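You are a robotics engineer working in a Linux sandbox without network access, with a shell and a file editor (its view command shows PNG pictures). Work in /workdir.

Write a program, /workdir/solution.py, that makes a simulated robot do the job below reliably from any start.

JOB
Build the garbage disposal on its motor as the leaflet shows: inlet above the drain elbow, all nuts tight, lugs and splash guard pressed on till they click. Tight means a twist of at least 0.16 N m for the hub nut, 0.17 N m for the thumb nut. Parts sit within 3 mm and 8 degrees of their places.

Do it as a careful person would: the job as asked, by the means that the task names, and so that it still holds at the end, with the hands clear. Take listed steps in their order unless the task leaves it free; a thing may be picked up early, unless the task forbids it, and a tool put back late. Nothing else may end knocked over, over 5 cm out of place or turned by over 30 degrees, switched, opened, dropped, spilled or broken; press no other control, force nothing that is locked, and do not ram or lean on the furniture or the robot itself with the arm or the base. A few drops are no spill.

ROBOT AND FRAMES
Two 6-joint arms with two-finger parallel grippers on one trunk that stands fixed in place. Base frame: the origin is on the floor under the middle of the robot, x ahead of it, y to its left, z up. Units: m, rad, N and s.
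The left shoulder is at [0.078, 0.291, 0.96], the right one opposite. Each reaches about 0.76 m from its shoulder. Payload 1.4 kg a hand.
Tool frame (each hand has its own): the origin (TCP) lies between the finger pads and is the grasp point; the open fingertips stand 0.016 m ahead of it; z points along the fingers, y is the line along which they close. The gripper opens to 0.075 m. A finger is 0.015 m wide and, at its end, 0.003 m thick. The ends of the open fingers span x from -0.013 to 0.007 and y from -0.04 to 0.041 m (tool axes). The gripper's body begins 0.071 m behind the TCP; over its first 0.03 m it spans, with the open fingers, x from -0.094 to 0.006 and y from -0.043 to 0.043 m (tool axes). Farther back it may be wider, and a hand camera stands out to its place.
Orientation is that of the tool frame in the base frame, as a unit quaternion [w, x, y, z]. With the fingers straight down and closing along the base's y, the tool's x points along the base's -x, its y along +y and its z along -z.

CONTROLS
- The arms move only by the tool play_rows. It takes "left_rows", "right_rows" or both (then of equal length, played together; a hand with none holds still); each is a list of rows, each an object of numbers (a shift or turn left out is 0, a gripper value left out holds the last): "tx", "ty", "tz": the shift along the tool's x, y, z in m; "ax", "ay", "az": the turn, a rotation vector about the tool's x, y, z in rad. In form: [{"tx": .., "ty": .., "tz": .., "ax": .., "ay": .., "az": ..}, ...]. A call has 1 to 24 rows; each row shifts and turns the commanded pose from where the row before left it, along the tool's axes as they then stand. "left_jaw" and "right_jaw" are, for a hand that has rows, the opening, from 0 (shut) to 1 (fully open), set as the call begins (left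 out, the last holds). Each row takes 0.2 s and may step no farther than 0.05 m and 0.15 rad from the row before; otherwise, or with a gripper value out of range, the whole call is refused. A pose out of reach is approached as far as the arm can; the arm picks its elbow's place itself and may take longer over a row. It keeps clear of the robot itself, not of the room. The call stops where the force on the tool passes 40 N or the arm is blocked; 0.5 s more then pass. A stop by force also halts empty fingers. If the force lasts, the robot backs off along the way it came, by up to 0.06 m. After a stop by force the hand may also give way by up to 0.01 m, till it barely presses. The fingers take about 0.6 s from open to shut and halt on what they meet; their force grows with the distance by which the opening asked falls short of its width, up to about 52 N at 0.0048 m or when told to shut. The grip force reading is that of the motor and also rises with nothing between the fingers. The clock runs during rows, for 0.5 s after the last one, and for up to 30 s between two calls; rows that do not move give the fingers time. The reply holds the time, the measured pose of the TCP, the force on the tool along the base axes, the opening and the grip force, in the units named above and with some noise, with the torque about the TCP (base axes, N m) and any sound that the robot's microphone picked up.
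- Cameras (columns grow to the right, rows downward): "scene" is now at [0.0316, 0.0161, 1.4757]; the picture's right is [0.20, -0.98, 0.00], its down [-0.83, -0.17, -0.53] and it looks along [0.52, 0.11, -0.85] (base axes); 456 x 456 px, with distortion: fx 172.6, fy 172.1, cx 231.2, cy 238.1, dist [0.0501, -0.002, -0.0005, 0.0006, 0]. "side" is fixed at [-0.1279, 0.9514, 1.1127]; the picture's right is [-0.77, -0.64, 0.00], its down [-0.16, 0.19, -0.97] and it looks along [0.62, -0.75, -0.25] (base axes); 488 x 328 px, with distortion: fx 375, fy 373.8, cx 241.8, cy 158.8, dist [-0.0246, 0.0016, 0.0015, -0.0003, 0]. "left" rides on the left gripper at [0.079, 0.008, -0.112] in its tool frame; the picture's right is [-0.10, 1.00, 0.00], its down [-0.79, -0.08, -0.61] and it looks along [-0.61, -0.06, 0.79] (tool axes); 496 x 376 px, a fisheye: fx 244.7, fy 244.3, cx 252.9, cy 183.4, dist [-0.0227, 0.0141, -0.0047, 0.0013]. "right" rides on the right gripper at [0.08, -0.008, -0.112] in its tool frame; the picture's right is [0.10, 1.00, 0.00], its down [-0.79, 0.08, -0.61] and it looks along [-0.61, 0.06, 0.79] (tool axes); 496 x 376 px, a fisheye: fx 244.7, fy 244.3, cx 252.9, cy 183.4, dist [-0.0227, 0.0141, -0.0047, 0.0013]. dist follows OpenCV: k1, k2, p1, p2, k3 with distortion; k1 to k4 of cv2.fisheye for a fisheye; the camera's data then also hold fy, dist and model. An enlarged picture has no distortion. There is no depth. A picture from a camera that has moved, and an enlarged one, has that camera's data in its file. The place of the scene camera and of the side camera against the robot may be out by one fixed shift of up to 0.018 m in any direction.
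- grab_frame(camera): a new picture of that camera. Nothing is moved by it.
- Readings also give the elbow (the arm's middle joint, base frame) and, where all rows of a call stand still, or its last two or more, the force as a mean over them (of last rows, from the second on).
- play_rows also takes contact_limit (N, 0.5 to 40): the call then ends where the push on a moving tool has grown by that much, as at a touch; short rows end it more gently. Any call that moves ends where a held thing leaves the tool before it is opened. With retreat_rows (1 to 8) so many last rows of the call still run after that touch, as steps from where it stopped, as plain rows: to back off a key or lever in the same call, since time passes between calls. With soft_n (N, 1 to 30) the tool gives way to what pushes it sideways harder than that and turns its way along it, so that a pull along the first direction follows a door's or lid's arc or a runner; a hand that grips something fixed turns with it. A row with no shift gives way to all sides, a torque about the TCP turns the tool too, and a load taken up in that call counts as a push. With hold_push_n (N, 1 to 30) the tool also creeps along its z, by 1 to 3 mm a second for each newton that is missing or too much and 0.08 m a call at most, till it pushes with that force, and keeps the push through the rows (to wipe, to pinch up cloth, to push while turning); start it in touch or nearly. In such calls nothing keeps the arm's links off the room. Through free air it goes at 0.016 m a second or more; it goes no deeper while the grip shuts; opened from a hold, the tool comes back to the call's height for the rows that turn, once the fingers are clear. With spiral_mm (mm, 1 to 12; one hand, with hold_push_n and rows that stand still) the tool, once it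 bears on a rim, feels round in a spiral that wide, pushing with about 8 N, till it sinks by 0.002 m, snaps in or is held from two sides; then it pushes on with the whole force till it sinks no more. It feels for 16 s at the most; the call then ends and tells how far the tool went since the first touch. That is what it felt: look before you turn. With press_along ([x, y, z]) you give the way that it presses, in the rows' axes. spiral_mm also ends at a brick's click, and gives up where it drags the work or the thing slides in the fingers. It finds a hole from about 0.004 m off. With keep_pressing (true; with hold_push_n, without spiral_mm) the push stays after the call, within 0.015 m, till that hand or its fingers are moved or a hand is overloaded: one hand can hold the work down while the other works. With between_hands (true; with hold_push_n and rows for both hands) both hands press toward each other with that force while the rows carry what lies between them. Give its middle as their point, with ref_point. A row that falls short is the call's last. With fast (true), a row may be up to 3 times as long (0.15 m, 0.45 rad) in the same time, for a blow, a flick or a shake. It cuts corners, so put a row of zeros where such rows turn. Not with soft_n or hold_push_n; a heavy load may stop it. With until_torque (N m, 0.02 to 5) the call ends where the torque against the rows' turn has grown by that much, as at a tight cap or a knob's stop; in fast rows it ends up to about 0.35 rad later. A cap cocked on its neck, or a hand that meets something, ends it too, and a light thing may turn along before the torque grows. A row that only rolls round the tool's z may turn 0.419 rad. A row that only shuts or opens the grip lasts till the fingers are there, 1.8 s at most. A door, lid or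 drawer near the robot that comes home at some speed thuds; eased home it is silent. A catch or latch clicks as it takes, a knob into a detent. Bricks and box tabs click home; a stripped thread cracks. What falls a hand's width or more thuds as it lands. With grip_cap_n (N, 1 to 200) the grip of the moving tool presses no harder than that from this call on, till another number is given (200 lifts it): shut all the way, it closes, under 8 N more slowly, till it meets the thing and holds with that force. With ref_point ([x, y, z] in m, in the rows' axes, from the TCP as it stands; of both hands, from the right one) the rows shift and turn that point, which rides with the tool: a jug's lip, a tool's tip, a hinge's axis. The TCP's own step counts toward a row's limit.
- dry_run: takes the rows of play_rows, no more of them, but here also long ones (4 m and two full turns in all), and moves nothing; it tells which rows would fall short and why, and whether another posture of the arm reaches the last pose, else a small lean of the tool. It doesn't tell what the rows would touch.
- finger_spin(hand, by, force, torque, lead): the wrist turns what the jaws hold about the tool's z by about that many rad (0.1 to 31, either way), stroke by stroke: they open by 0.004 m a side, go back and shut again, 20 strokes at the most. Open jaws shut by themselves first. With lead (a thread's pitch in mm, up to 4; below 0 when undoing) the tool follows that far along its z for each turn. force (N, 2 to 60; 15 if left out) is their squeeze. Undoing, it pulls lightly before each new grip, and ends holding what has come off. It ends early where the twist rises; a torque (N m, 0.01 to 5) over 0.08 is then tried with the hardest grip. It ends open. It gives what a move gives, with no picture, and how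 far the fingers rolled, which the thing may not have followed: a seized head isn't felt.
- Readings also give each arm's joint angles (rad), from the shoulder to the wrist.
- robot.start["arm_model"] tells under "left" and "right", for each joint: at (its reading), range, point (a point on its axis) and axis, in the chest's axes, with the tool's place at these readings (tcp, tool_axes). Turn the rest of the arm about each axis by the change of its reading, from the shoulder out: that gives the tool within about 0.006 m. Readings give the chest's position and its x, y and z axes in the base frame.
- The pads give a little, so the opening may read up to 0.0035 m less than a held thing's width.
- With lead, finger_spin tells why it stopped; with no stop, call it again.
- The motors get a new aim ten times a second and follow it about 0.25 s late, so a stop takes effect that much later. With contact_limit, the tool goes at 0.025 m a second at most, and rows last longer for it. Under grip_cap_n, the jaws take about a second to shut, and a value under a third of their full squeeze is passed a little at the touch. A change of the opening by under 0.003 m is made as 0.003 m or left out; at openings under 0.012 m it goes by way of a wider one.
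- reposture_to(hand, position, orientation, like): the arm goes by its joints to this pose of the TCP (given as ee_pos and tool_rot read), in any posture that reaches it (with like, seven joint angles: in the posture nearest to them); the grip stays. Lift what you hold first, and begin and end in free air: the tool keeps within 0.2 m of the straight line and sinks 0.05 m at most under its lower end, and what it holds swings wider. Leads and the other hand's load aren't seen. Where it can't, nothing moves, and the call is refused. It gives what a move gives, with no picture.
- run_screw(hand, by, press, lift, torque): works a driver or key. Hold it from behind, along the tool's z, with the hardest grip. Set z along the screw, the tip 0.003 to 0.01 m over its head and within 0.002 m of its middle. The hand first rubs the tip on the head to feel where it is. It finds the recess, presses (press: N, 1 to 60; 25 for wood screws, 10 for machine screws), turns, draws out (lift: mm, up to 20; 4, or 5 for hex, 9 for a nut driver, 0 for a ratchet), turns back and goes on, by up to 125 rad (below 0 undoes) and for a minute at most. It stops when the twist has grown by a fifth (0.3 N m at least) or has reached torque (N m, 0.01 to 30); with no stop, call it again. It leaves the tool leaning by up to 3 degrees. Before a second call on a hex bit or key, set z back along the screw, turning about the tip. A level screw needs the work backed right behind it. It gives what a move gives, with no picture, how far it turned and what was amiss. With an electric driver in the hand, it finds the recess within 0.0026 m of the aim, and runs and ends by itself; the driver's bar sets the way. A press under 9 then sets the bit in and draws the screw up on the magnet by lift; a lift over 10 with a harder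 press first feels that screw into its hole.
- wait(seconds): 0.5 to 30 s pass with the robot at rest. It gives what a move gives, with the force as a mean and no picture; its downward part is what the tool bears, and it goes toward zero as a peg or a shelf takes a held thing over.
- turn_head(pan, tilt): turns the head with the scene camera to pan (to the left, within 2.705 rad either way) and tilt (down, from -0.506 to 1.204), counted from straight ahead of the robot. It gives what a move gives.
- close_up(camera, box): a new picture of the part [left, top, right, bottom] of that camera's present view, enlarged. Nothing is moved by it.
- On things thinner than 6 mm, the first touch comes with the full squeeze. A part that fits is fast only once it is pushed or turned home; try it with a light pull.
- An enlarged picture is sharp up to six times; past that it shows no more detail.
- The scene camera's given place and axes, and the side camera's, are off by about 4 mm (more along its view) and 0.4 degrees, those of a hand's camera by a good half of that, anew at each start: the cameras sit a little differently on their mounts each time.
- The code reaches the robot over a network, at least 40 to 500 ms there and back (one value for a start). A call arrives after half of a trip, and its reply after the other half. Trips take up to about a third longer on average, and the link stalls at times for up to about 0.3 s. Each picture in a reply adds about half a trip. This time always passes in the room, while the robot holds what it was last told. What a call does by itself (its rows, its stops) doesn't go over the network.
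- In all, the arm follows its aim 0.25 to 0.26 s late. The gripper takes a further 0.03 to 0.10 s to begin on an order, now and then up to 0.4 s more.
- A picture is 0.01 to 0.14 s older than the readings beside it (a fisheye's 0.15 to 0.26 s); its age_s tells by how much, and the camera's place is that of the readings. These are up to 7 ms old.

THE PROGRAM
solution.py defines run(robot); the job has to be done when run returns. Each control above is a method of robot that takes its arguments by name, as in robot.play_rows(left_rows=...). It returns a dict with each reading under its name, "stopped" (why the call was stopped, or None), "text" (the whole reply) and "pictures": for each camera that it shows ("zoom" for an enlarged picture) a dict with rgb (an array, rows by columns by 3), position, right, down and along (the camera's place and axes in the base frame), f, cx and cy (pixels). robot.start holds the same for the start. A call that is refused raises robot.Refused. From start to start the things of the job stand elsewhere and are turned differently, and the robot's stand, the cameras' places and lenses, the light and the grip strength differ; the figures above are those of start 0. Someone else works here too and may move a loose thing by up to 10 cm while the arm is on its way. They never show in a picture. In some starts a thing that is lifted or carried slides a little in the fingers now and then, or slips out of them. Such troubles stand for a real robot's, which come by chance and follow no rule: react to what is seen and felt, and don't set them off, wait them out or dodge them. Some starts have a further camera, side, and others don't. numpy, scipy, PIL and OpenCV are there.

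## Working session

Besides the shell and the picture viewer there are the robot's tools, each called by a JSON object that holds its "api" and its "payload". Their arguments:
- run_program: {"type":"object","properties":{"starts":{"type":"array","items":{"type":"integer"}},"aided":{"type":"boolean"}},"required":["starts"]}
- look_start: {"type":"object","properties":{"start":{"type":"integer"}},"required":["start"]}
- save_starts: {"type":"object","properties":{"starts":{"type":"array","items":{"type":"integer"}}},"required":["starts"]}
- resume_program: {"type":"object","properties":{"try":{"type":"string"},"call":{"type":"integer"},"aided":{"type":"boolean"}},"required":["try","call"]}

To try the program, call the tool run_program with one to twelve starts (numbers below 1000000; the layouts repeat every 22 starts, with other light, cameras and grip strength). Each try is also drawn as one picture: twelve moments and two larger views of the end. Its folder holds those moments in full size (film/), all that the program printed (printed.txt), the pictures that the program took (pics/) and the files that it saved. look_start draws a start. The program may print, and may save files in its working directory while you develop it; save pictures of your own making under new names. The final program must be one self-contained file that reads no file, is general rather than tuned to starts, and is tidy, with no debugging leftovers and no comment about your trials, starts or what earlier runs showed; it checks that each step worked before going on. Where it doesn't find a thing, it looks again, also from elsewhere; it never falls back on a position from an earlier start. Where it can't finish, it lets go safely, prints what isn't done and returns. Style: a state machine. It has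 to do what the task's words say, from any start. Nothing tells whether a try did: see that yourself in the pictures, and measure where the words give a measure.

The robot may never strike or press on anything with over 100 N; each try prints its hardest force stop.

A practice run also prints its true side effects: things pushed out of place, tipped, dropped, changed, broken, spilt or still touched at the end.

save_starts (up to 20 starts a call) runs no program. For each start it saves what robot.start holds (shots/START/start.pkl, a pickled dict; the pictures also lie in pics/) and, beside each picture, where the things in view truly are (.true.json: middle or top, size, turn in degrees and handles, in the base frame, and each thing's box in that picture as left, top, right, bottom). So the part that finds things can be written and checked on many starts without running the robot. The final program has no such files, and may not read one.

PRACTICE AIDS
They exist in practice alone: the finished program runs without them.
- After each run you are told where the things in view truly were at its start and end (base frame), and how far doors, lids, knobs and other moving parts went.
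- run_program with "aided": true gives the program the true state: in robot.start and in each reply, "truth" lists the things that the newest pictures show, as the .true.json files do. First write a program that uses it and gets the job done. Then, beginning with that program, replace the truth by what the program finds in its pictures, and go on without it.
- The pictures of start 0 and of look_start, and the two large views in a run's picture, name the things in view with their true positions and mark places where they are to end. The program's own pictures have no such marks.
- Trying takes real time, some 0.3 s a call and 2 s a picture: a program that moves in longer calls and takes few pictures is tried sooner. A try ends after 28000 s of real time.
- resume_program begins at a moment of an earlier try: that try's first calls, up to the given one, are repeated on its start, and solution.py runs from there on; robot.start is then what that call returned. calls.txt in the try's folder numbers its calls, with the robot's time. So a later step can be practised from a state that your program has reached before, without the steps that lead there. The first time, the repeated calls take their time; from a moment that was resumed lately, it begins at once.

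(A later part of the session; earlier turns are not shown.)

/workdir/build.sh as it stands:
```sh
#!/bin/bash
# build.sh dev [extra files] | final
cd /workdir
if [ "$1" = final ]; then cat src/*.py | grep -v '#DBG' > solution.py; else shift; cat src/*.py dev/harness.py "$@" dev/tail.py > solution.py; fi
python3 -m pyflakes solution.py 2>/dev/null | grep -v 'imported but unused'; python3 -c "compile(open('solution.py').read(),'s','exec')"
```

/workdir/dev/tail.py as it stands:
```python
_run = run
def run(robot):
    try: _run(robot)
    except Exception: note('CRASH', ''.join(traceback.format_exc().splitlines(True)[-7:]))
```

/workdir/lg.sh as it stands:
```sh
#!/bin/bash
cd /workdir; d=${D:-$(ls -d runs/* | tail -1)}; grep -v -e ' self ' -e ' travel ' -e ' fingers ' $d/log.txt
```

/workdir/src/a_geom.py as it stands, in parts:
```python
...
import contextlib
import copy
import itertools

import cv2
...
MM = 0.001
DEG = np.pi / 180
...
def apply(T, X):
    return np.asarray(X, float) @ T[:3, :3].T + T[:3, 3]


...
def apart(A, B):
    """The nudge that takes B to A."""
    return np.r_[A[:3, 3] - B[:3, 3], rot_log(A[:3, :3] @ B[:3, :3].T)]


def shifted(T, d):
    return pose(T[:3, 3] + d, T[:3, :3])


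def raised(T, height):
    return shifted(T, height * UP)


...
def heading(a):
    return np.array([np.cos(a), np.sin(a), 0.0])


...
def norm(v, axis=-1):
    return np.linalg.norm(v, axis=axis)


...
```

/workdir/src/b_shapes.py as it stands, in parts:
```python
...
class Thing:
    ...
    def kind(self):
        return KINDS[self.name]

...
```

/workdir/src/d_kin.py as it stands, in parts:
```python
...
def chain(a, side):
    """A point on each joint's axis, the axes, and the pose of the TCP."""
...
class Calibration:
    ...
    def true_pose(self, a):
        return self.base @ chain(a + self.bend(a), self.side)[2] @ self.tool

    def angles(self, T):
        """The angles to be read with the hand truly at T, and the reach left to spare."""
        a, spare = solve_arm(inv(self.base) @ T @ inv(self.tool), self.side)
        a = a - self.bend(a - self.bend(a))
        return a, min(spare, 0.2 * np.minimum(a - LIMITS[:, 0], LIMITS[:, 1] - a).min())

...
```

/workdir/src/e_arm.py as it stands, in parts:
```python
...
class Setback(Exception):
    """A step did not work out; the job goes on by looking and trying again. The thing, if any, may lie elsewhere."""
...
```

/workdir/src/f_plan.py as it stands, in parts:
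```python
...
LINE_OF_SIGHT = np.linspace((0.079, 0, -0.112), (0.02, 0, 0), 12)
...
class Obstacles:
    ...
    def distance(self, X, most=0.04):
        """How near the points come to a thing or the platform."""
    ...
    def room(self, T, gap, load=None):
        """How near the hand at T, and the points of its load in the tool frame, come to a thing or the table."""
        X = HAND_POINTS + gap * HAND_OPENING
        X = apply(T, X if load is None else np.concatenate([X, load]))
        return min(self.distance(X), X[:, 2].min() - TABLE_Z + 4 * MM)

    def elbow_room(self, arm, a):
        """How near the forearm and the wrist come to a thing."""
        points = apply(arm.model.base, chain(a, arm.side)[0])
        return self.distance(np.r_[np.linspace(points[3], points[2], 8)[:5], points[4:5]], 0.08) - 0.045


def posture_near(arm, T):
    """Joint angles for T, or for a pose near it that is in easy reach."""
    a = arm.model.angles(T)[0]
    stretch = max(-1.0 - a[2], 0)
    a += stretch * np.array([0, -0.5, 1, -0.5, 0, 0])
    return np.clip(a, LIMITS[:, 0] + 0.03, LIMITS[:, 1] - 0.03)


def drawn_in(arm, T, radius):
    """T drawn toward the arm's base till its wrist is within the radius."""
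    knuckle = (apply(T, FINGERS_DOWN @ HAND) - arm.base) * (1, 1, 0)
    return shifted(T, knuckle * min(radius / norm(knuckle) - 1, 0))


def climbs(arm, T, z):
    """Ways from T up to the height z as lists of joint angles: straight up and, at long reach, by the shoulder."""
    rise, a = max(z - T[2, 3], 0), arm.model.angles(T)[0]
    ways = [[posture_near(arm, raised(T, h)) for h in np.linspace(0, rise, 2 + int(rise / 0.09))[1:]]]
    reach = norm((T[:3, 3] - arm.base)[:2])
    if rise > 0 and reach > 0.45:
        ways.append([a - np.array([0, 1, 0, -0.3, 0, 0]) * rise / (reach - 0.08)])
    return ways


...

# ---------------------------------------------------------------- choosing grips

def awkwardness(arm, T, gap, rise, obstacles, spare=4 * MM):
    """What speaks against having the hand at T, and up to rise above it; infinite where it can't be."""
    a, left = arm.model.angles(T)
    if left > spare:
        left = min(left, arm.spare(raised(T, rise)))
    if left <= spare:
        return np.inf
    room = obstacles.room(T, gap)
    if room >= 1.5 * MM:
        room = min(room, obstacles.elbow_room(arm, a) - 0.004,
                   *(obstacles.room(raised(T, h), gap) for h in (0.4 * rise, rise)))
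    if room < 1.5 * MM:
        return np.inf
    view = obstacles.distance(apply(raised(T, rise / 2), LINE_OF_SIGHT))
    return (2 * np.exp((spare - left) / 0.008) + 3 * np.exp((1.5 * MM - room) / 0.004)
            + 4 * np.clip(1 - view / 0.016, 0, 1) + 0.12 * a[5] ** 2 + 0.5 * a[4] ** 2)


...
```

```bash
cd /workdir; python3 - <<'E'
p='src/f_plan.py';s=open(p).read()
old=s[s.index("def climbs("):s.index("# ---------------------------------------------------------------- choosing grips")]
new='''def climbs(arm, T, z, sidesteps):
    """Ways from T up to the height z as lists of joint angles: straight up, after a step aside, or by the shoulder."""
    rise, reach = max(z - T[2, 3], 0), norm((T[:3, 3] - arm.base)[:2])
    heights = np.linspace(0, rise, 2 + int(rise / 0.09))[1:]
    ways = [[posture_near(arm, raised(T, h)) for h in heights]]
    if rise > 0 and reach > 0.45:
        ways.append([arm.model.angles(T)[0] - np.array([0, 1, 0, -0.3, 0, 0]) * rise / (reach - 0.08)])
    for S in (shifted(T, 0.04 * heading(a)) for a in sidesteps if rise > 0.03):
        ways.append([posture_near(arm, raised(S, h)) for h in (0.01, *heights)])
    return ways


def routes_between(arm, start, goal, sidesteps):
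    first, last = arm.model.angles(start)[0], arm.model.angles(goal)[0]
    routes = [[first, last]]
    for z in np.arange(min(start[2, 3], goal[2, 3]) + 0.03, 1.16, 0.03):
        high = [raised(T, max(z - T[2, 3], 0)) for T in (start, goal)]
        insides = [[posture_near(arm, drawn_in(arm, T, radius)) for T in high] for radius in (0.27, 0.19)]
        ways = itertools.product(climbs(arm, start, z, sidesteps), [[], *insides], climbs(arm, goal, z, sidesteps))
        routes += [[first, *inside, last] for inside in insides]
        routes += [[first, *up, *inside, *down[::-1], last] for up, inside, down in ways]
    return [[tuple(a) for a in route] for route in routes]


def way_to(arm, goal, obstacles, gap):
    """The shortest of a few ways to the goal that keeps clear of the things, as a list of joint angles."""
    start = arm.T
    load = apply(arm.hold, arm.held.kind.points) if arm.held else None
    ends = [(T[:3, 3], obstacles.room(T, gap, load)) for T in (start, goal)]

    @functools.cache
    def rows_needed(a, b):
        d = apart(chain(a, arm.side)[2], chain(b, arm.side)[2])
        return max(norm(d[:3]) / 0.036, norm(d[3:]) / 0.125, np.abs(np.subtract(a, b)).max() / 0.15)

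    @functools.cache
    def lack(a, b):
        worst = 0
        for posture in np.linspace(a, b, 2 + int(2 * rows_needed(a, b)))[1:]:
            T = arm.model.true_pose(posture)
            wanted = min(0.022, *(room - 1.5 * MM + 0.25 * norm(T[:3, 3] - p) for p, room in ends))
            worst = max(worst, wanted - obstacles.room(T, gap, load), 0.004 - obstacles.elbow_room(arm, posture))
            if worst > 0.012:
                break
        return worst

    best, least = None, 0.012
    for sidesteps in ((), np.arange(6) * 60 * DEG):
        routes = routes_between(arm, start, goal, sidesteps) if least > 0.003 else []
        for route in sorted(routes, key=lambda route: sum(map(rows_needed, route, route[1:]))):
            if least > 0 and all(missing < least for missing in map(lack, route, route[1:])):
                best, least = route, max(map(lack, route, route[1:]))
    if best is None:
        raise Setback('no clear way for the %s arm' % arm.name)
    legs = [np.linspace(a, b, 1 + int(np.ceil(rows_needed(a, b) - 1e-3)))[1:] for a, b in zip(best, best[1:])]
    return list(np.concatenate(legs)) or [np.array(best[-1])]


'''
s=s.replace(old,new)
s=s.replace('''    view = obstacles.distance(apply(raised(T, rise / 2), LINE_OF_SIGHT))
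    return (2 * np.exp((spare - left) / 0.008) + 3 * np.exp((1.5 * MM - room) / 0.004)
''','''    view = obstacles.distance(apply(raised(T, rise / 2), LINE_OF_SIGHT))
    above = min(obstacles.room(raised(T, rise + h), gap) for h in (0.025, 0.05, 0.08))
    return (2 * np.exp((spare - left) / 0.008) + 3 * np.exp((1.5 * MM - room) / 0.004) + 3 * np.clip(1 - above / 0.015, 0, 1)
''')
open(p,'w').write(s)
p='src/a_geom.py';s=open(p).read()
s=s.replace("import copy\n","import copy\nimport functools\n")
open(p,'w').write(s)
E
./build.sh dev; time python3 dev/fake.py all | cut -c1-330
```

```text
0: t=1031 cpu=15 tow left 126 (560 64 y-5) (392.4 52.9 y6) [] | aside 4 | pulls 1 | wr r3.14 l3.5 l3.5 r3 | seal 4.98 left 50 5 True | END []
1: t=990 cpu=14 tow left 126 (545 100 y-90) (388.4 39.2 y-101) [] | aside 2 | pulls 1 | wr l3.14 r2.6 l3.5 r3.5 | END []
2: t=960 cpu=16 tow left 126 (486 356.5 y-99) (467.4 350.8 y-101) [] | aside 2 | pulls 2 | wr l3.14 l2 l3 l3.5 | lug 5.32 left 8 5.3 True | lug None left 50 9.4 False | hopper None left 50 3.3 False | END []
3: t=999 cpu=16 tow left 126 (609.7 75.2 y20) (415.2 38.6 y8) [] | aside 2 | pulls 2 | wr l3.14 l3.4 r3.5 r2.6 | lug 6.04 left -12 6 True | hopper None None | END []
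4: t=1011 cpu=12 tow left 126 (588.8 71 y-94) (346.9 148 y-148) [] | aside 2 | pulls 1 | wr l3.14 l3.5 l3.5 l3.5 | END []
5: t=988 cpu=12 tow left 126 (631.3 210.5 y13) (403.4 113.3 y26) [] | aside 2 | pulls 1 | wr l3.14 l3.5 r3.5 l1.5 | END []
6: t=1019 cpu=18 tow left 141 (660 179.2 y176) (440.1 317 y-144) [] | aside 4 | pulls 2 | wr l3.14 l3.5 l2.4 l3.5 | lug 5.32 left 8 5.3 True | hopper None None | mounting ring None right 30 4.2 False | splash guard None right 15 3.4 False | END []
7: t=1064 cpu=17 tow right 126 (545 150 y-90) (402 -18.8 y-65) [] | aside 3 | pulls 1 | wr r3.14 r0.8 l3.5 r3.5 | lug 6.86 right 30 6.9 True | END []
8: t=971 cpu=16 tow right 126 (585.7 85.5 y167) (387.6 -63.3 y154) [] | aside 2 | pulls 1 | wr r3.14 r3.5 r3.2 l3.5 | lug 5.03 left -12 5 True | END []
9: t=1022 cpu=16 tow left 126 (402.4 6.6 y146) (376.4 87.8 y170) [] | aside 2 | pulls 2 | wr l3.14 r3.5 l2.6 l3.5 | lug 4.94 left 30 4.9 True | lug 5.24 right 30 5.2 True | END []
10: t=1028 cpu=19 tow left 126 (535 97 y-90) (383.2 88.6 y-123) [] | aside 4 | pulls 1 | wr l3.14 r3 l3.5 r3.4 | hopper None left 30 2.2 False | END []
11: t=972 cpu=24 tow left 126 (495.2 308 y-91) (457.7 244.1 y-60) [] | aside 2 | pulls 1 | wr l3.14 l0.9 l3.5 l3.5 | lug 5.63 left 15 5.6 True | mounting ring None right 22 4.4 False | END []
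12: t=995 cpu=19 tow left 126 (557.5 206.1 y98) (442.2 345.8 y62) [] | aside 3 | pulls 1 | wr l3.14 l3.5 l3.5 l1.4 | lug 5.39 left 8 5.4 True | mounting ring None right 15 4.3 False | splash guard None right 15 3.4 False | END []
13: t=1061 cpu=25 tow left 141 (627.8 93.1 y170) (385.2 119.6 y103) [] | aside 6 | pulls 1 | wr l3.14 l3.5 r3.5 l3.5 | END []
14: t=918 cpu=16 tow left 126 (451.6 287 y-88) (450.9 307 y-88) [] | aside 0 | pulls 1 | wr l3.14 l1.2 l3.5 l3.5 | lug 5.38 left 8 5.4 True | END []
15: t=834 cpu=13 aside 0 | pulls 0 | wr l3.14 l3.5 l3.5 l3.5 | lug 6.35 left 22 6.3 True | END []
16: t=992 cpu=21 tow right 126 (571.4 30 y-92) (383.9 -33.4 y-104) [] | aside 4 | pulls 1 | wr r3.14 r3.4 l3.5 r3.5 | lug 6.4 left 50 6.4 True | END []
17: t=986 cpu=15 aside 3 | pulls 1 | wr r3.14 r2.2 r0.9 r3.5 | lug 5.99 right 15 6 True | gasket None left 50 7.4 False | hopper None None | hopper None right 30 2.3 False | stopper None right -12 2.4 False | END []
18: t=910 cpu=14 tow right 126 (491 -149 y-90) (455.6 -165.4 y-94) [] | aside 1 | pulls 1 | wr r3.14 r2.4 r3 r3.5 | lug 8.45 right 44 8.4 True | hopper None left 22 2.4 False | END []
19: t=1087 cpu=20 tow left 126 (588.4 90 y-92) (417 89.8 y-127) [] | aside 5 | pulls 2 | wr l3.14 r2 l3.5 l3.5 | lug None right -12 10.4 False | hopper None None | END []
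20: t=1071 cpu=17 tow right 126 (557.6 83 y-88) (412.6 20.1 y-99) [] | aside 4 | pulls 1 | wr l3.14 r1.2 l3.5 l3.5 | lug 8.31 left 38 7.8 False | lug 8.77 left 44 8.1 False | END []
21: t=911 cpu=14 aside 1 | pulls 0 | wr r3.14 r3 r1.1 r3.5 | lug 6.54 right 8 6.5 True | gasket None left 38 7 False | END []
real	3m11.064s
user	6m7.950s
sys	0m5.449s
```

```bash
cd /workdir; echo '{"keep":1}' > dev/cfg.json; ./build.sh dev; df -h . | tail -1
```

```text
/dev/vda        252G  2.9G   79G   4% /
```

{"api": "run_program", "payload": {"starts": [15,1,14,3], "aided": true}}

```text
start 15: the program ran to its end; ended at 1243 s after 643 calls; force stops 0; side effects: none; picture: runs/032_start15/film.png
truly, at the start (base frame, m): disposal motor middle [0.392, 0.442, 0.823], turned -47.0 degrees; shaft seal middle [0.301, 0.214, 0.745], turned 65.0 degrees; turntable middle [0.608, 0.361, 0.748], turned 92.0 degrees; grind ring middle [0.138, 0.546, 0.756], turned -31.0 degrees; chamber gasket middle [-0.029, 0.641, 0.744], turned 138.0 degrees; disposal hopper middle [0.213, 0.777, 0.782], turned -70.0 degrees; mounting ring middle [0.721, 0.24, 0.748], turned 44.0 degrees; disposal stopper middle [0.504, 0.2, 0.755], turned -51.0 degrees; swivel lug middle [0.283, 0.55, 0.745], turned 158.0 degrees; swivel lug middle [0.293, 0.297, 0.745], turned 51.0 degrees; hub nut middle [0.37, 0.236, 0.746], turned -38.0 degrees; thumb nut middle [0.494, 0.113, 0.754], turned 134.0 degrees; thumb nut middle [0.481, 0.048, 0.754], turned -89.0 degrees; thumb nut middle [0.409, 0.206, 0.754], turned -134.0 degrees; splash guard middle [0.608, 0.132, 0.75], turned 145.0 degrees
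truly, at the end (base frame, m): disposal motor middle [0.392, 0.442, 0.823], turned -47.0 degrees; turntable middle [0.385, 0.451, 0.884], turned 41.0 degrees; grind ring middle [0.384, 0.45, 0.882], turned -64.0 degrees; chamber gasket middle [0.384, 0.451, 0.884], turned 62.0 degrees; disposal hopper middle [0.377, 0.459, 0.931], turned -47.0 degrees; mounting ring middle [0.386, 0.454, 0.959], turned 163.0 degrees; disposal stopper middle [0.385, 0.45, 0.977], turned -18.0 degrees; swivel lug middle [0.36, 0.429, 0.886], turned -140.0 degrees; swivel lug middle [0.41, 0.472, 0.886], turned 41.0 degrees; hub nut middle [0.384, 0.45, 0.898], turned 0.0 degrees; thumb nut middle [0.32, 0.519, 0.909], turned 160.0 degrees; thumb nut middle [0.357, 0.36, 0.909], turned -41.0 degrees; thumb nut middle [0.476, 0.472, 0.909], turned -104.0 degrees; splash guard middle [0.385, 0.451, 0.969], turned -164.0 degrees
Setback: the mounting ring does not show in the fingers.
Setback: the mounting ring is not where it was.
The disposal is built.

start 1: the program ran to its end; ended at 1442 s after 801 calls; force stops 0; side effects: none; picture: runs/032_start1/film.png
truly, at the start (base frame, m): disposal motor middle [0.545, 0.089, 0.823], turned -90.0 degrees; shaft seal middle [0.326, 0.177, 0.745], turned 61.0 degrees; turntable middle [0.586, -0.106, 0.748], turned 171.0 degrees; grind ring middle [0.359, 0.296, 0.756], turned 167.0 degrees; chamber gasket middle [0.419, 0.481, 0.744], turned -95.0 degrees; disposal hopper middle [0.627, 0.346, 0.782], turned 168.0 degrees; mounting ring middle [0.649, -0.296, 0.748], turned 89.0 degrees; disposal stopper middle [0.403, -0.122, 0.755], turned 66.0 degrees; swivel lug middle [0.421, 0.143, 0.745], turned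 116.0 degrees; swivel lug middle [0.377, 0.082, 0.745], turned -91.0 degrees; hub nut middle [0.481, 0.284, 0.746], turned -45.0 degrees; thumb nut middle [0.36, -0.243, 0.754], turned -84.0 degrees; thumb nut middle [0.316, -0.078, 0.754], turned -113.0 degrees; thumb nut middle [0.393, -0.201, 0.754], turned 95.0 degrees; splash guard middle [0.497, -0.265, 0.75], turned -145.0 degrees
truly, at the end (base frame, m): disposal motor middle [0.396, 0.033, 0.823], turned -100.0 degrees; shaft seal middle [0.398, 0.043, 0.871], turned -6.0 degrees; turntable middle [0.398, 0.043, 0.884], turned -132.0 degrees; grind ring middle [0.398, 0.044, 0.882], turned 141.0 degrees; chamber gasket middle [0.398, 0.044, 0.884], turned -161.0 degrees; disposal hopper middle [0.399, 0.055, 0.931], turned -100.0 degrees; mounting ring middle [0.4, 0.045, 0.959], turned 110.0 degrees; disposal stopper middle [0.397, 0.045, 0.977], turned 38.0 degrees; swivel lug middle [0.42, 0.068, 0.886], turned 48.0 degrees; swivel lug middle [0.375, 0.019, 0.886], turned 49.0 degrees; hub nut middle [0.398, 0.044, 0.898], turned -118.0 degrees; thumb nut middle [0.414, 0.136, 0.909], turned -70.0 degrees; thumb nut middle [0.31, 0.011, 0.909], turned -131.0 degrees; thumb nut middle [0.47, -0.017, 0.909], turned 110.0 degrees; splash guard middle [0.397, 0.044, 0.969], turned -110.0 degrees
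Setback: the seal does not show in the fingers.
Setback: the seal does not show in the fingers.
Setback: the motor is not where it was.
The disposal is built.

start 14: the program ran to its end; ended at 917 s after 592 calls; force stops 0; side effects: none; picture: runs/032_start14/film.png
truly, at the start (base frame, m): disposal motor middle [0.452, 0.276, 0.823], turned -88.0 degrees; shaft seal middle [0.239, 0.343, 0.745], turned -27.0 degrees; turntable middle [0.455, 0.076, 0.748], turned -97.0 degrees; grind ring middle [0.312, 0.535, 0.756], turned -94.0 degrees; chamber gasket middle [0.349, 0.762, 0.744], turned -73.0 degrees; disposal hopper middle [0.553, 0.527, 0.782], turned 163.0 degrees; mounting ring middle [0.507, -0.136, 0.748], turned 95.0 degrees; disposal stopper middle [0.337, 0.05, 0.755], turned 94.0 degrees; swivel lug middle [0.288, 0.332, 0.745], turned -147.0 degrees; swivel lug middle [0.3, 0.211, 0.745], turned 30.0 degrees; hub nut middle [0.238, 0.024, 0.746], turned -63.0 degrees; thumb nut middle [0.318, 0.255, 0.754], turned -156.0 degrees; thumb nut middle [0.579, 0.229, 0.754], turned 178.0 degrees; thumb nut middle [0.309, 0.136, 0.754], turned -74.0 degrees; splash guard middle [0.35, -0.105, 0.75], turned -84.0 degrees
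truly, at the end (base frame, m): disposal motor middle [0.452, 0.282, 0.823], turned -88.0 degrees; shaft seal middle [0.451, 0.293, 0.871], turned -99.0 degrees; turntable middle [0.451, 0.293, 0.884], turned -15.0 degrees; grind ring middle [0.452, 0.293, 0.882], turned -136.0 degrees; chamber gasket middle [0.452, 0.293, 0.884], turned -98.0 degrees; disposal hopper middle [0.451, 0.305, 0.931], turned -88.0 degrees; mounting ring middle [0.507, -0.136, 0.748], turned 95.0 degrees; disposal stopper middle [0.337, 0.05, 0.755], turned 94.0 degrees; swivel lug middle [0.419, 0.301, 0.886], turned 165.0 degrees; swivel lug middle [0.483, 0.285, 0.886], turned 165.0 degrees; thumb nut middle [0.318, 0.255, 0.754], turned -156.0 degrees; thumb nut middle [0.579, 0.229, 0.754], turned 178.0 degrees; thumb nut middle [0.346, 0.601, 0.754], turned -105.0 degrees; splash guard middle [0.35, -0.105, 0.75], turned -84.0 degrees
Setback: the right arm stopped in row 9 (right hand): the arm was blocked; the commanded pose is now the measured one.
Setback: the right arm stopped in row 2 (right hand): the arm was blocked; the commanded pose is now the measured one.
Setback: the right arm stopped in row 2 (right hand): the arm was blocked; the commanded pose is now the measured one.
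Setback: the right arm stopped in row 2 (right hand): the arm was blocked; the commanded pose is now the measured one.
Setback: the right arm stopped in row 2 (right hand): the arm was blocked; the commanded pose is now the measured one.
Setback: the right arm stopped in row 2 (right hand): the arm was blocked; the commanded pose is now the measured one.
Setback: the right arm stopped in row 2 (right hand): the arm was blocked; the commanded pose is now the measured one.
Setback: the right arm stopped in row 3 (right hand): the arm was blocked; the commanded pose is now the measured one.
Setback: the right arm stopped in row 3 (right hand): the arm was blocked; the commanded pose is now the measured one.
Setback: the right arm stopped in row 2 (right hand): the arm was blocked; the commanded pose is now the measured one.
Setback: the right arm stopped in row 15 (right hand): the arm was blocked; the commanded pose is now the measured one.
Setback: the thumb nut does not show in the fingers.
Setback: the thumb nut does not show in the fingers.
Setback: the thumb nut does not show in the fingers.
Setback: the thumb nut does not show in the fingers.
Setback: the thumb nut does not show in the fingers.
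Setback: the thumb nut does not show in the fingers.
Setback: the motor is not where it was.
Setback: the thumb nut does not show in the fingers.
Setback: the thumb nut does not show in the fingers.
Not done: thumb nut, thumb nut, thumb nut, mounting ring, splash guard, stopper.

start 3: the program ran to its end; ended at 800 s after 481 calls; force stops 0; side effects: none; picture: runs/032_start3/film.png
truly, at the start (base frame, m): disposal motor middle [0.62, 0.079, 0.823], turned 20.0 degrees; shaft seal middle [0.363, 0.234, 0.745], turned 40.0 degrees; turntable middle [0.678, -0.168, 0.748], turned -48.0 degrees; grind ring middle [0.465, 0.293, 0.756], turned 4.0 degrees; chamber gasket middle [0.56, 0.591, 0.744], turned -93.0 degrees; disposal hopper middle [0.787, 0.366, 0.782], turned 137.0 degrees; mounting ring middle [0.653, -0.414, 0.748], turned 174.0 degrees; disposal stopper middle [0.513, -0.112, 0.755], turned -64.0 degrees; swivel lug middle [0.386, -0.181, 0.745], turned -11.0 degrees; swivel lug middle [0.439, 0.042, 0.745], turned 59.0 degrees; hub nut middle [0.407, 0.182, 0.746], turned 146.0 degrees; thumb nut middle [0.419, -0.094, 0.754], turned -171.0 degrees; thumb nut middle [0.429, -0.286, 0.754], turned -56.0 degrees; thumb nut middle [0.362, -0.279, 0.754], turned -67.0 degrees; splash guard middle [0.522, -0.276, 0.75], turned -90.0 degrees
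truly, at the end (base frame, m): disposal motor middle [0.434, 0.047, 0.823], turned 8.0 degrees; shaft seal middle [0.423, 0.046, 0.871], turned 25.0 degrees; turntable middle [0.469, 0.014, 0.899], turned 24.0 degrees; grind ring middle [0.465, 0.293, 0.756], turned 4.0 degrees; chamber gasket middle [0.56, 0.591, 0.744], turned -93.0 degrees; disposal hopper middle [0.787, 0.366, 0.782], turned 137.0 degrees; mounting ring middle [0.653, -0.414, 0.748], turned 174.0 degrees; disposal stopper middle [0.513, -0.112, 0.755], turned -64.0 degrees; swivel lug middle [0.386, -0.181, 0.745], turned -11.0 degrees; swivel lug middle [0.458, 0.49, 0.745], turned 118.0 degrees; hub nut middle [0.407, 0.182, 0.746], turned 146.0 degrees; thumb nut middle [0.426, 0.414, 0.754], turned -105.0 degrees; thumb nut middle [0.429, -0.286, 0.754], turned -56.0 degrees; thumb nut middle [0.362, -0.279, 0.754], turned -67.0 degrees; splash guard middle [0.522, -0.276, 0.75], turned -90.0 degrees
Setback: the right arm stopped in row 12 (right hand): the arm was blocked; the commanded pose is now the measured one.
Setback: the right arm stopped in row 20 (right hand): the held thing left the tool; the commanded pose is now the measured one.
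Setback: the turntable cannot be found.
Setback: the turntable cannot be found.
Setback: the turntable cannot be found.
Not done: turntable, lug, lug, hub nut, grind ring, gasket, hopper, thumb nut, thumb nut, thumb nut, mounting ring, splash guard, stopper.
```

View /workdir/runs/032_start1/film.png

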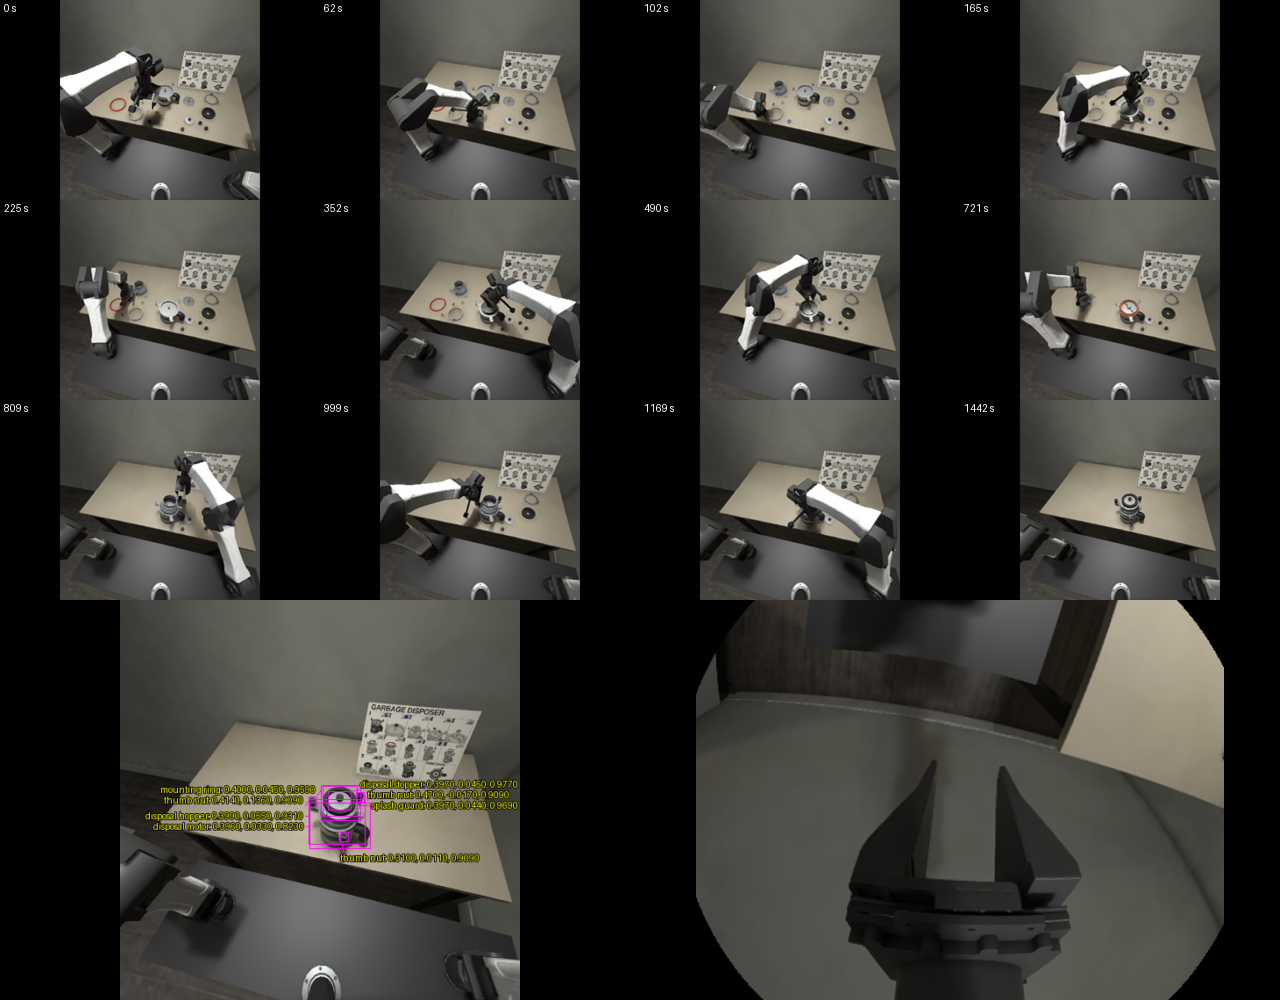

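```bash
cd /workdir; for s in 15 1 14 3; do tail -2 runs/032_start$s/log.txt | cut -c1-150; done; D=runs/032_start15 ./lg.sh | grep -v -e cand -e arrive -e '  back' -e '  turn' -e ' face ' | cut -c1-130 | head -150
```

```text
642 1242 travel left 8 (80.5 468.8 1010.0 y0 l180.0) [-0.5 6.0 3.7 | -0.3 0.2 0.1]
643 1242 END []
801 1442 travel right 19 (80.5 -468.8 1010.0 y0 l180.0) [-3.8 2.8 9.9 | -0.2 0.4 -0.0]
801 1442 END []
591 916 travel left 10 (80.5 468.8 1010.0 y0 l180.0) [-2.2 -0.9 -2.4 | -0.0 0.3 -0.1]
592 917 END ['thumb nut', 'thumb nut', 'thumb nut', 'mounting ring', 'splash guard', 'stopper']
480 799 travel left 16 (80.5 468.8 1010.0 y0 l180.0) [1.5 -0.0 2.2 | -0.2 -0.3 0.5]
481 800 END ['turntable', 'lug', 'lug', 'hub nut', 'grind ring', 'gasket', 'hopper', 'thumb nut', 'thumb nut', 'thumb nut', 'mounting ring', 'splash g
0 0 == start None real 0 cpu 1
5 8 leaflet 0.947 (731.9 382.3 756.5 y51 l0.3) 315 -0.0372 0.256
15 8 survey ['hopper', 'grind ring']
15 8 straighten -9.87 0.39 0.316
15 8 == calibrate None real 52 cpu 17
29 60 == hunt None real 118 cpu 20
32 65 comb right [120.0 600.0 740.0] 68.9 ['grind ring']
33 65 comb right [500.0 440.0 740.0] 28.8 ['grind ring']
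34 65 comb right [100.0 500.0 740.0] 25.8 ['grind ring']
35 65 comb right [260.0 560.0 740.0] 19.9 ['grind ring']
36 65 comb right [40.0 640.0 740.0] 14.7 ['grind ring']
37 65 comb right [280.0 380.0 740.0] 5.4 ['grind ring']
38 65 comb right [460.0 320.0 740.0] 4.4 ['grind ring']
39 65 comb right [640.0 340.0 740.0] 3.59 ['grind ring']
40 65 comb right [20.0 480.0 740.0] 2.3 ['grind ring']
41 65 comb right [580.0 460.0 740.0] 1.39 ['grind ring']
42 65 comb right [560.0 240.0 740.0] 0.6 ['grind ring']
43 65 comb right [-80.0 720.0 740.0] 0.58 ['grind ring']
44 65 comb right [160.0 580.0 740.0] 0.527 ['grind ring']
45 65 comb right [200.0 400.0 740.0] 0.4 ['grind ring']
48 87 comb right [280.0 160.0 740.0] 24.7 ['grind ring']
49 87 comb right [420.0 100.0 740.0] 14.8 ['grind ring']
50 87 comb right [660.0 180.0 740.0] 7.98 ['grind ring']
51 87 comb right [280.0 240.0 740.0] 4.42 ['grind ring']
52 87 comb right [460.0 240.0 740.0] 3.5 ['grind ring']
53 87 comb right [560.0 80.0 740.0] 2.67 ['grind ring']
54 87 comb right [240.0 40.0 740.0] 2.15 ['grind ring']
55 87 comb right [800.0 220.0 740.0] 1.74 ['grind ring']
56 87 comb right [740.0 60.0 740.0] 0.755 ['grind ring']
60 105 comb left [-80.0 520.0 740.0] 14.6 ['grind ring']
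61 105 comb left [360.0 600.0 740.0] 12.2 ['grind ring']
62 105 comb left [220.0 700.0 740.0] 8.11 ['grind ring']
63 105 comb left [-120.0 600.0 740.0] 3.16 ['grind ring']
64 105 comb left [80.0 620.0 740.0] 1.07 []
64 105 == choose None real 244 cpu 45
64 105 == make_room seal real 244 cpu 45
64 105 tow None None (374.0 458.9 740.0 y-46 l0.0) (374.0 458.9 740.0 y-46 l0.0) []
64 105 == choose seal real 245 cpu 45
64 105 == plan seal real 245 cpu 45
64 105 plan seal 3.92 left 8 3.9 True
64 105 == fetch seal real 245 cpu 46
67 118 sight seal 0.531 749 [-0.6 0.0 0.1 | -0.1 -0.1 -0.5]
69 123 at grasp [-0.3 -0.4 0.9 | 0.0 -0.1 -0.2]
70 126 gap 0.0239
74 132 hold seal 0.628 628 1 [-0.1 -0.1 -0.9 | -0.7 0.3 -1.0]
74 132 == insert seal real 283 cpu 47
75 132 assembly 0.776 460 [0.0 1.6 1.4 | 0.3 -0.1 0.4]
75 132 miss [0.9 2.2 -11.1 | -0.0 -0.8 -0.0]
77 136 assembly 0.759 444 [-0.2 2.1 1.3 | 0.4 -0.1 0.5]
77 136 miss [-0.1 1.5 1.3 | 0.3 -0.2 -0.0]
79 138 assembly 0.76 446 [-0.3 2.1 1.4 | 0.5 -0.2 0.5]
79 138 miss [-1.0 0.7 1.0 | 0.1 0.1 0.0]
81 141 assembly 0.775 446 [-0.2 1.8 1.2 | 0.4 -0.2 0.4]
81 141 miss [0.2 -0.4 0.6 | -0.3 -0.0 -0.0]
82 141 hold seal 0.615 625 1 [0.0 0.0 -0.1 | 0.0 0.0 0.1]
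83 145   sink to 26 [0.1 0.5 27.2 | 0.2 -0.2 0.1] [2.9 1.3 1.3]
84 148   sink to -5 [-0.4 0.3 0.8 | 0.1 -0.0 0.1] [1.8 1.7 4.4]
86 151 == inspect seal real 332 cpu 48
87 151 assembly 0.753 463 [-0.2 1.5 1.4 | 0.4 -0.2 0.4]
87 151 part seal 0.79 203 [-0.3 -0.1 0.9 | 0.3 -0.2 0.5]
87 151 == choose seal real 335 cpu 48
87 151 == plan turntable real 335 cpu 48
87 151 plan turntable 1.66 left 30 1.7 True
87 151 == fetch turntable real 335 cpu 49
90 156 sight turntable 0.79 584 [0.5 1.4 -0.2 | 0.1 -0.1 0.2]
92 161 at grasp [-1.3 0.0 -1.3 | 0.2 0.2 0.0]
93 163 gap 0.0251
97 168 hold turntable 0.754 549 1 [0.9 -0.2 0.8 | 0.0 0.1 0.1]
97 168 == insert turntable real 370 cpu 50
98 168 assembly 0.724 327 [0.4 1.5 1.3 | 0.1 -0.1 0.1]
98 168 miss [6.1 5.1 -1.7 | 0.5 -2.2 -0.0]
100 172 assembly 0.7 320 [-0.0 1.4 1.5 | -0.0 0.0 0.1]
100 172 miss [2.9 0.9 3.3 | 0.2 -0.6 0.0]
102 175 assembly 0.684 312 [0.6 1.0 1.5 | 0.1 -0.0 0.1]
102 175 miss [0.9 -0.3 0.9 | 0.2 -0.1 -0.0]
104 178 assembly 0.699 311 [0.7 0.9 1.5 | 0.1 -0.2 0.1]
104 178 miss [1.1 -0.2 1.2 | -0.1 -0.3 -0.0]
106 180 assembly 0.69 315 [0.4 0.8 1.3 | 0.1 -0.1 0.1]
106 180 miss [1.6 0.3 0.8 | 0.2 -0.2 0.0]
108 183 assembly 0.688 304 [0.4 0.8 1.4 | 0.0 -0.1 0.1]
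108 183 miss [-1.3 -0.7 0.1 | -0.2 0.1 -0.0]
110 186 assembly 0.708 302 [0.2 1.1 1.4 | 0.0 -0.1 0.1]
110 186 miss [-0.7 -0.1 0.1 | -0.1 0.1 -0.0]
111 186 hold turntable 0.768 549 1 [-0.0 0.0 -0.1 | -0.0 -0.0 -0.0]
112 189   sink to 16 [0.0 -0.0 19.4 | 0.2 -0.2 -0.1] [-0.2 -0.3 -1.1]
113 192   sink to -5 [0.7 0.4 0.4 | 0.3 -0.3 -0.1] [0.8 0.2 0.7]
115 195 == inspect turntable real 439 cpu 52
116 195 assembly 0.698 354 [0.6 0.6 1.2 | 0.2 0.1 0.0]
116 195 part turntable 0.824 573 [-0.3 0.7 1.3 | -0.1 0.1 -0.1]
116 195 == choose turntable real 441 cpu 52
116 195 == plan lug real 441 cpu 52
116 195 plan lug 6.36 left 22 6.4 True
116 195 == fetch lug real 444 cpu 55
120 206 sight lug 0.729 507 [-0.9 -0.1 1.1 | -0.6 0.4 -0.6]
123 213 at grasp [-0.1 -0.4 -0.3 | 0.1 -0.0 -0.2]
124 215 gap 0.0118
128 220 hold lug 0.729 407 1 [0.2 -0.1 0.9 | 0.5 -1.0 0.3]
128 220 == insert lug real 497 cpu 57
129 220 assembly 0.722 376 [-0.0 1.2 0.9 | -0.2 0.2 0.3]
129 220 carrier 0.829 [0.1 0.0 0.4 | 0.2 -0.1 -0.0]
129 220 miss [-0.4 1.4 -10.9 | -0.9 0.8 0.3]
131 224 assembly 0.705 370 [-0.3 1.6 1.0 | 0.0 0.1 0.3]
131 224 carrier 0.843 [0.1 0.1 0.4 | 0.1 -0.0 0.0]
131 224 miss [0.0 0.5 2.1 | 0.3 0.0 0.4]
133 227 assembly 0.71 372 [0.4 0.8 0.7 | -0.0 0.0 0.3]
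133 227 carrier 0.836 [0.1 -0.0 0.4 | 0.2 -0.1 -0.0]
133 227 miss [0.3 -0.9 0.7 | -0.1 -0.2 -0.1]
135 230 assembly 0.705 377 [0.2 0.7 0.9 | -0.1 0.1 0.2]
135 230 carrier 0.837 [0.1 0.0 0.3 | 0.2 -0.0 0.0]
135 230 miss [0.6 0.7 -0.1 | 0.2 -0.1 -0.1]
137 233 assembly 0.709 374 [0.4 0.9 0.8 | 0.0 0.2 0.1]
137 233 carrier 0.851 [0.1 -0.0 0.3 | 0.2 -0.2 0.1]
137 233 miss [-0.1 -0.0 -0.0 | 0.1 0.1 0.2]
138 233 hold lug 0.708 422 1 [0.1 -0.0 -0.0 | 0.0 0.3 0.0]
139 237   sink to -5 [0.3 0.4 0.5 | 0.4 -0.3 -0.1] [2.0 0.7 3.8]
140 239 push 10 [-0.9 -0.4 -0.8 | -0.1 0.1 -0.0] [0.7 1.1 7.6]
141 240 push 14 [-1.0 -1.1 -2.9 | -0.2 0.3 -0.1] [0.1 0.6 11.9]
142 242 HEARD snap
142 242 push 18 [-1.7 -0.9 -4.3 | -0.6 0.5 0.0] [0.5 0.5 15.2]
145 247 == inspect lug real 565 cpu 59
146 247 assembly 0.757 386 [-0.3 1.1 0.9 | 0.4 -0.3 0.1]
146 247 carrier 0.81 [-0.2 -0.2 0.6 | -0.1 0.1 0.0]
146 247 part lug 0.853 131 [0.4 0.1 -0.6 | -1.3 0.3 0.1]
146 247 == choose lug real 567 cpu 59
146 247 == plan lug real 567 cpu 59
146 247 plan lug 4.11 left 38 4.1 True
146 247 == fetch lug real 567 cpu 59
149 253 sight lug 0.685 472 [-2.5 2.2 1.9 | -0.6 0.1 0.2]
151 258 at grasp [-0.4 -0.2 -0.6 | -0.0 0.0 -0.1]
152 259 gap 0.0118
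156 266 hold lug 0.682 379 1 [0.2 -0.0 -0.5 | -1.3 -0.1 -0.1]
156 266 == insert lug real 610 cpu 60
157 266 assembly 0.729 408 [-0.4 0.4 0.4 | 0.4 0.1 0.2]
157 266 carrier 0.841 [-0.4 -0.2 0.2 | -0.1 0.1 -0.2]
157 266 miss [0.1 0.7 -10.9 | -0.6 -0.5 -0.6]
159 270 assembly 0.743 394 [-0.7 0.8 0.5 | 0.2 0.2 0.4]
159 270 carrier 0.828 [-0.3 -0.2 0.2 | -0.1 -0.0 -0.2]
159 270 miss [-0.3 1.2 1.0 | -0.0 -0.1 -0.2]
161 273 assembly 0.751 392 [-0.8 0.7 0.6 | 0.1 0.1 0.3]
161 273 carrier 0.832 [-0.3 -0.2 0.2 | -0.1 -0.0 0.0]
161 273 miss [0.3 0.0 0.8 | -0.1 -0.1 -0.0]
162 273 hold lug 0.675 380 1 [0.3 0.0 -0.6 | 0.2 0.1 -0.3]
163 277   sink to -5 [0.9 0.3 4.9 | 0.3 -0.4 -0.3] [-4.0 -2.7 9.4]
164 279   sink to -8 [1.3 0.3 0.0 | 0.2 -0.6 0.0] [-2.2 -1.8 6.1]
165 281 push 10 [-0.6 -1.2 -2.3 | -0.2 0.0 -0.1] [2.1 0.4 7.1]
166 283 push 14 [-1.8 -2.5 -3.6 | -0.4 0.5 -0.3] [0.6 1.1 11.1]
167 285 push 18 [-2.5 -3.1 -4.4 | -0.6 0.5 -0.2] [1.2 0.5 14.5]
168 287 HEARD snap
168 287 push 22 [-5.2 -3.0 -9.2 | -0.9 1.5 -0.2] [2.0 1.0 16.7]
171 292 == inspect lug real 681 cpu 62
```

```bash
cd /workdir; cat > sb.sh <<'E'
#!/bin/bash
# sb.sh RUN [before] : context of setbacks
cd /workdir; grep -v -e ' cand ' -e ' face ' -e ' comb ' -e 'still there' runs/$1/log.txt | grep -B${2:-6} -m${3:-9} SETBACK | cut -c1-140
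E
chmod +x sb.sh; ./sb.sh 032_start14 7 3; echo; ./sb.sh 032_start3 10 2
```

```text
0 0 == start None real 0 cpu 1
1 0 fingers left 0.747 [-0.4 -0.0 -0.7 | 0.2 -0.1 0.1]
2 0 fingers right 0.767 [5.0 1.0 -1.1 | -0.1 -0.0 0.0]
3 4 travel left 12 (80.5 468.8 1010.0 y0 l180.0) [0.2 0.7 0.1 | 0.3 -0.0 -0.3]
4 7 STOPPED stopped in row 9 (right hand): the arm was blocked; the commanded pose is now the measured one
4 7 SETBACK the right arm stopped in row 9 (right hand): the arm was blocked; the commanded pose is now the measured one
4 7 == recover None real 11 cpu 1
6 9 == review None real 14 cpu 1
7 10 STOPPED stopped in row 2 (right hand): the arm was blocked; the commanded pose is now the measured one
7 10 SETBACK the right arm stopped in row 2 (right hand): the arm was blocked; the commanded pose is now the measured one
7 10 == recover None real 15 cpu 1
7 10 == review None real 15 cpu 1
8 11 STOPPED stopped in row 2 (right hand): the arm was blocked; the commanded pose is now the measured one
8 11 SETBACK the right arm stopped in row 2 (right hand): the arm was blocked; the commanded pose is now the measured one

103 174 == pull seal real 366 cpu 42
104 179 travel left 12 (80.5 468.8 1010.0 y0 l180.0) [-2.2 -1.0 1.1 | -0.0 0.2 0.2]
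106 186 travel right 20 (514.5 42.4 941.9 y20 l142.0) [1.9 -1.5 -1.1 | -0.4 0.0 -0.2]
107 186 self right 0.76 417 [-0.3 -0.9 -0.9 | 0.1 0.3 0.6]
108 186 sight motor 0.758 469 [0.7 0.4 1.0 | 0.1 -0.2 -0.3]
109 190    arrive [-0.6 0.1 -3.0 | -0.3 0.4 -0.2]
110 192    arrive [-0.0 0.7 -0.4 | 0.2 -0.3 -0.1]
111 194 at grasp [0.2 -0.9 0.4 | -0.0 -0.0 0.0]
112 196 gap 0.022
113 199 STOPPED stopped in row 12 (right hand): the arm was blocked; the commanded pose is now the measured one
113 199 SETBACK the right arm stopped in row 12 (right hand): the arm was blocked; the commanded pose is now the measured one
--
176 306 == fetch turntable real 623 cpu 51
177 312 travel left 19 (80.5 468.8 1010.0 y0 l180.0) [-0.5 -2.1 1.1 | -0.3 0.2 0.0]
179 320 travel right 20 (662.7 -169.1 792.4 y-3 l136.0) [-5.3 -0.3 -17.2 | -0.2 0.3 0.0]
180 320 self right 0.799 511 [0.1 -0.2 -2.3 | 0.4 -0.0 0.2]
181 320 sight turntable 0.881 578 [0.1 0.3 1.3 | -0.3 -0.2 -0.2]
182 323    arrive [3.4 -0.2 5.1 | 0.3 -0.1 -0.3]
183 325    arrive [0.9 0.0 -0.9 | -0.1 -0.2 0.2]
184 327 at grasp [1.4 -0.0 2.7 | 0.0 0.0 -0.0]
185 329 gap 0.0245
187 335 STOPPED stopped in row 20 (right hand): the held thing left the tool; the commanded pose is now the measured one
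187 335 SETBACK the right arm stopped in row 20 (right hand): the held thing left the tool; the commanded pose is now the measured one
```

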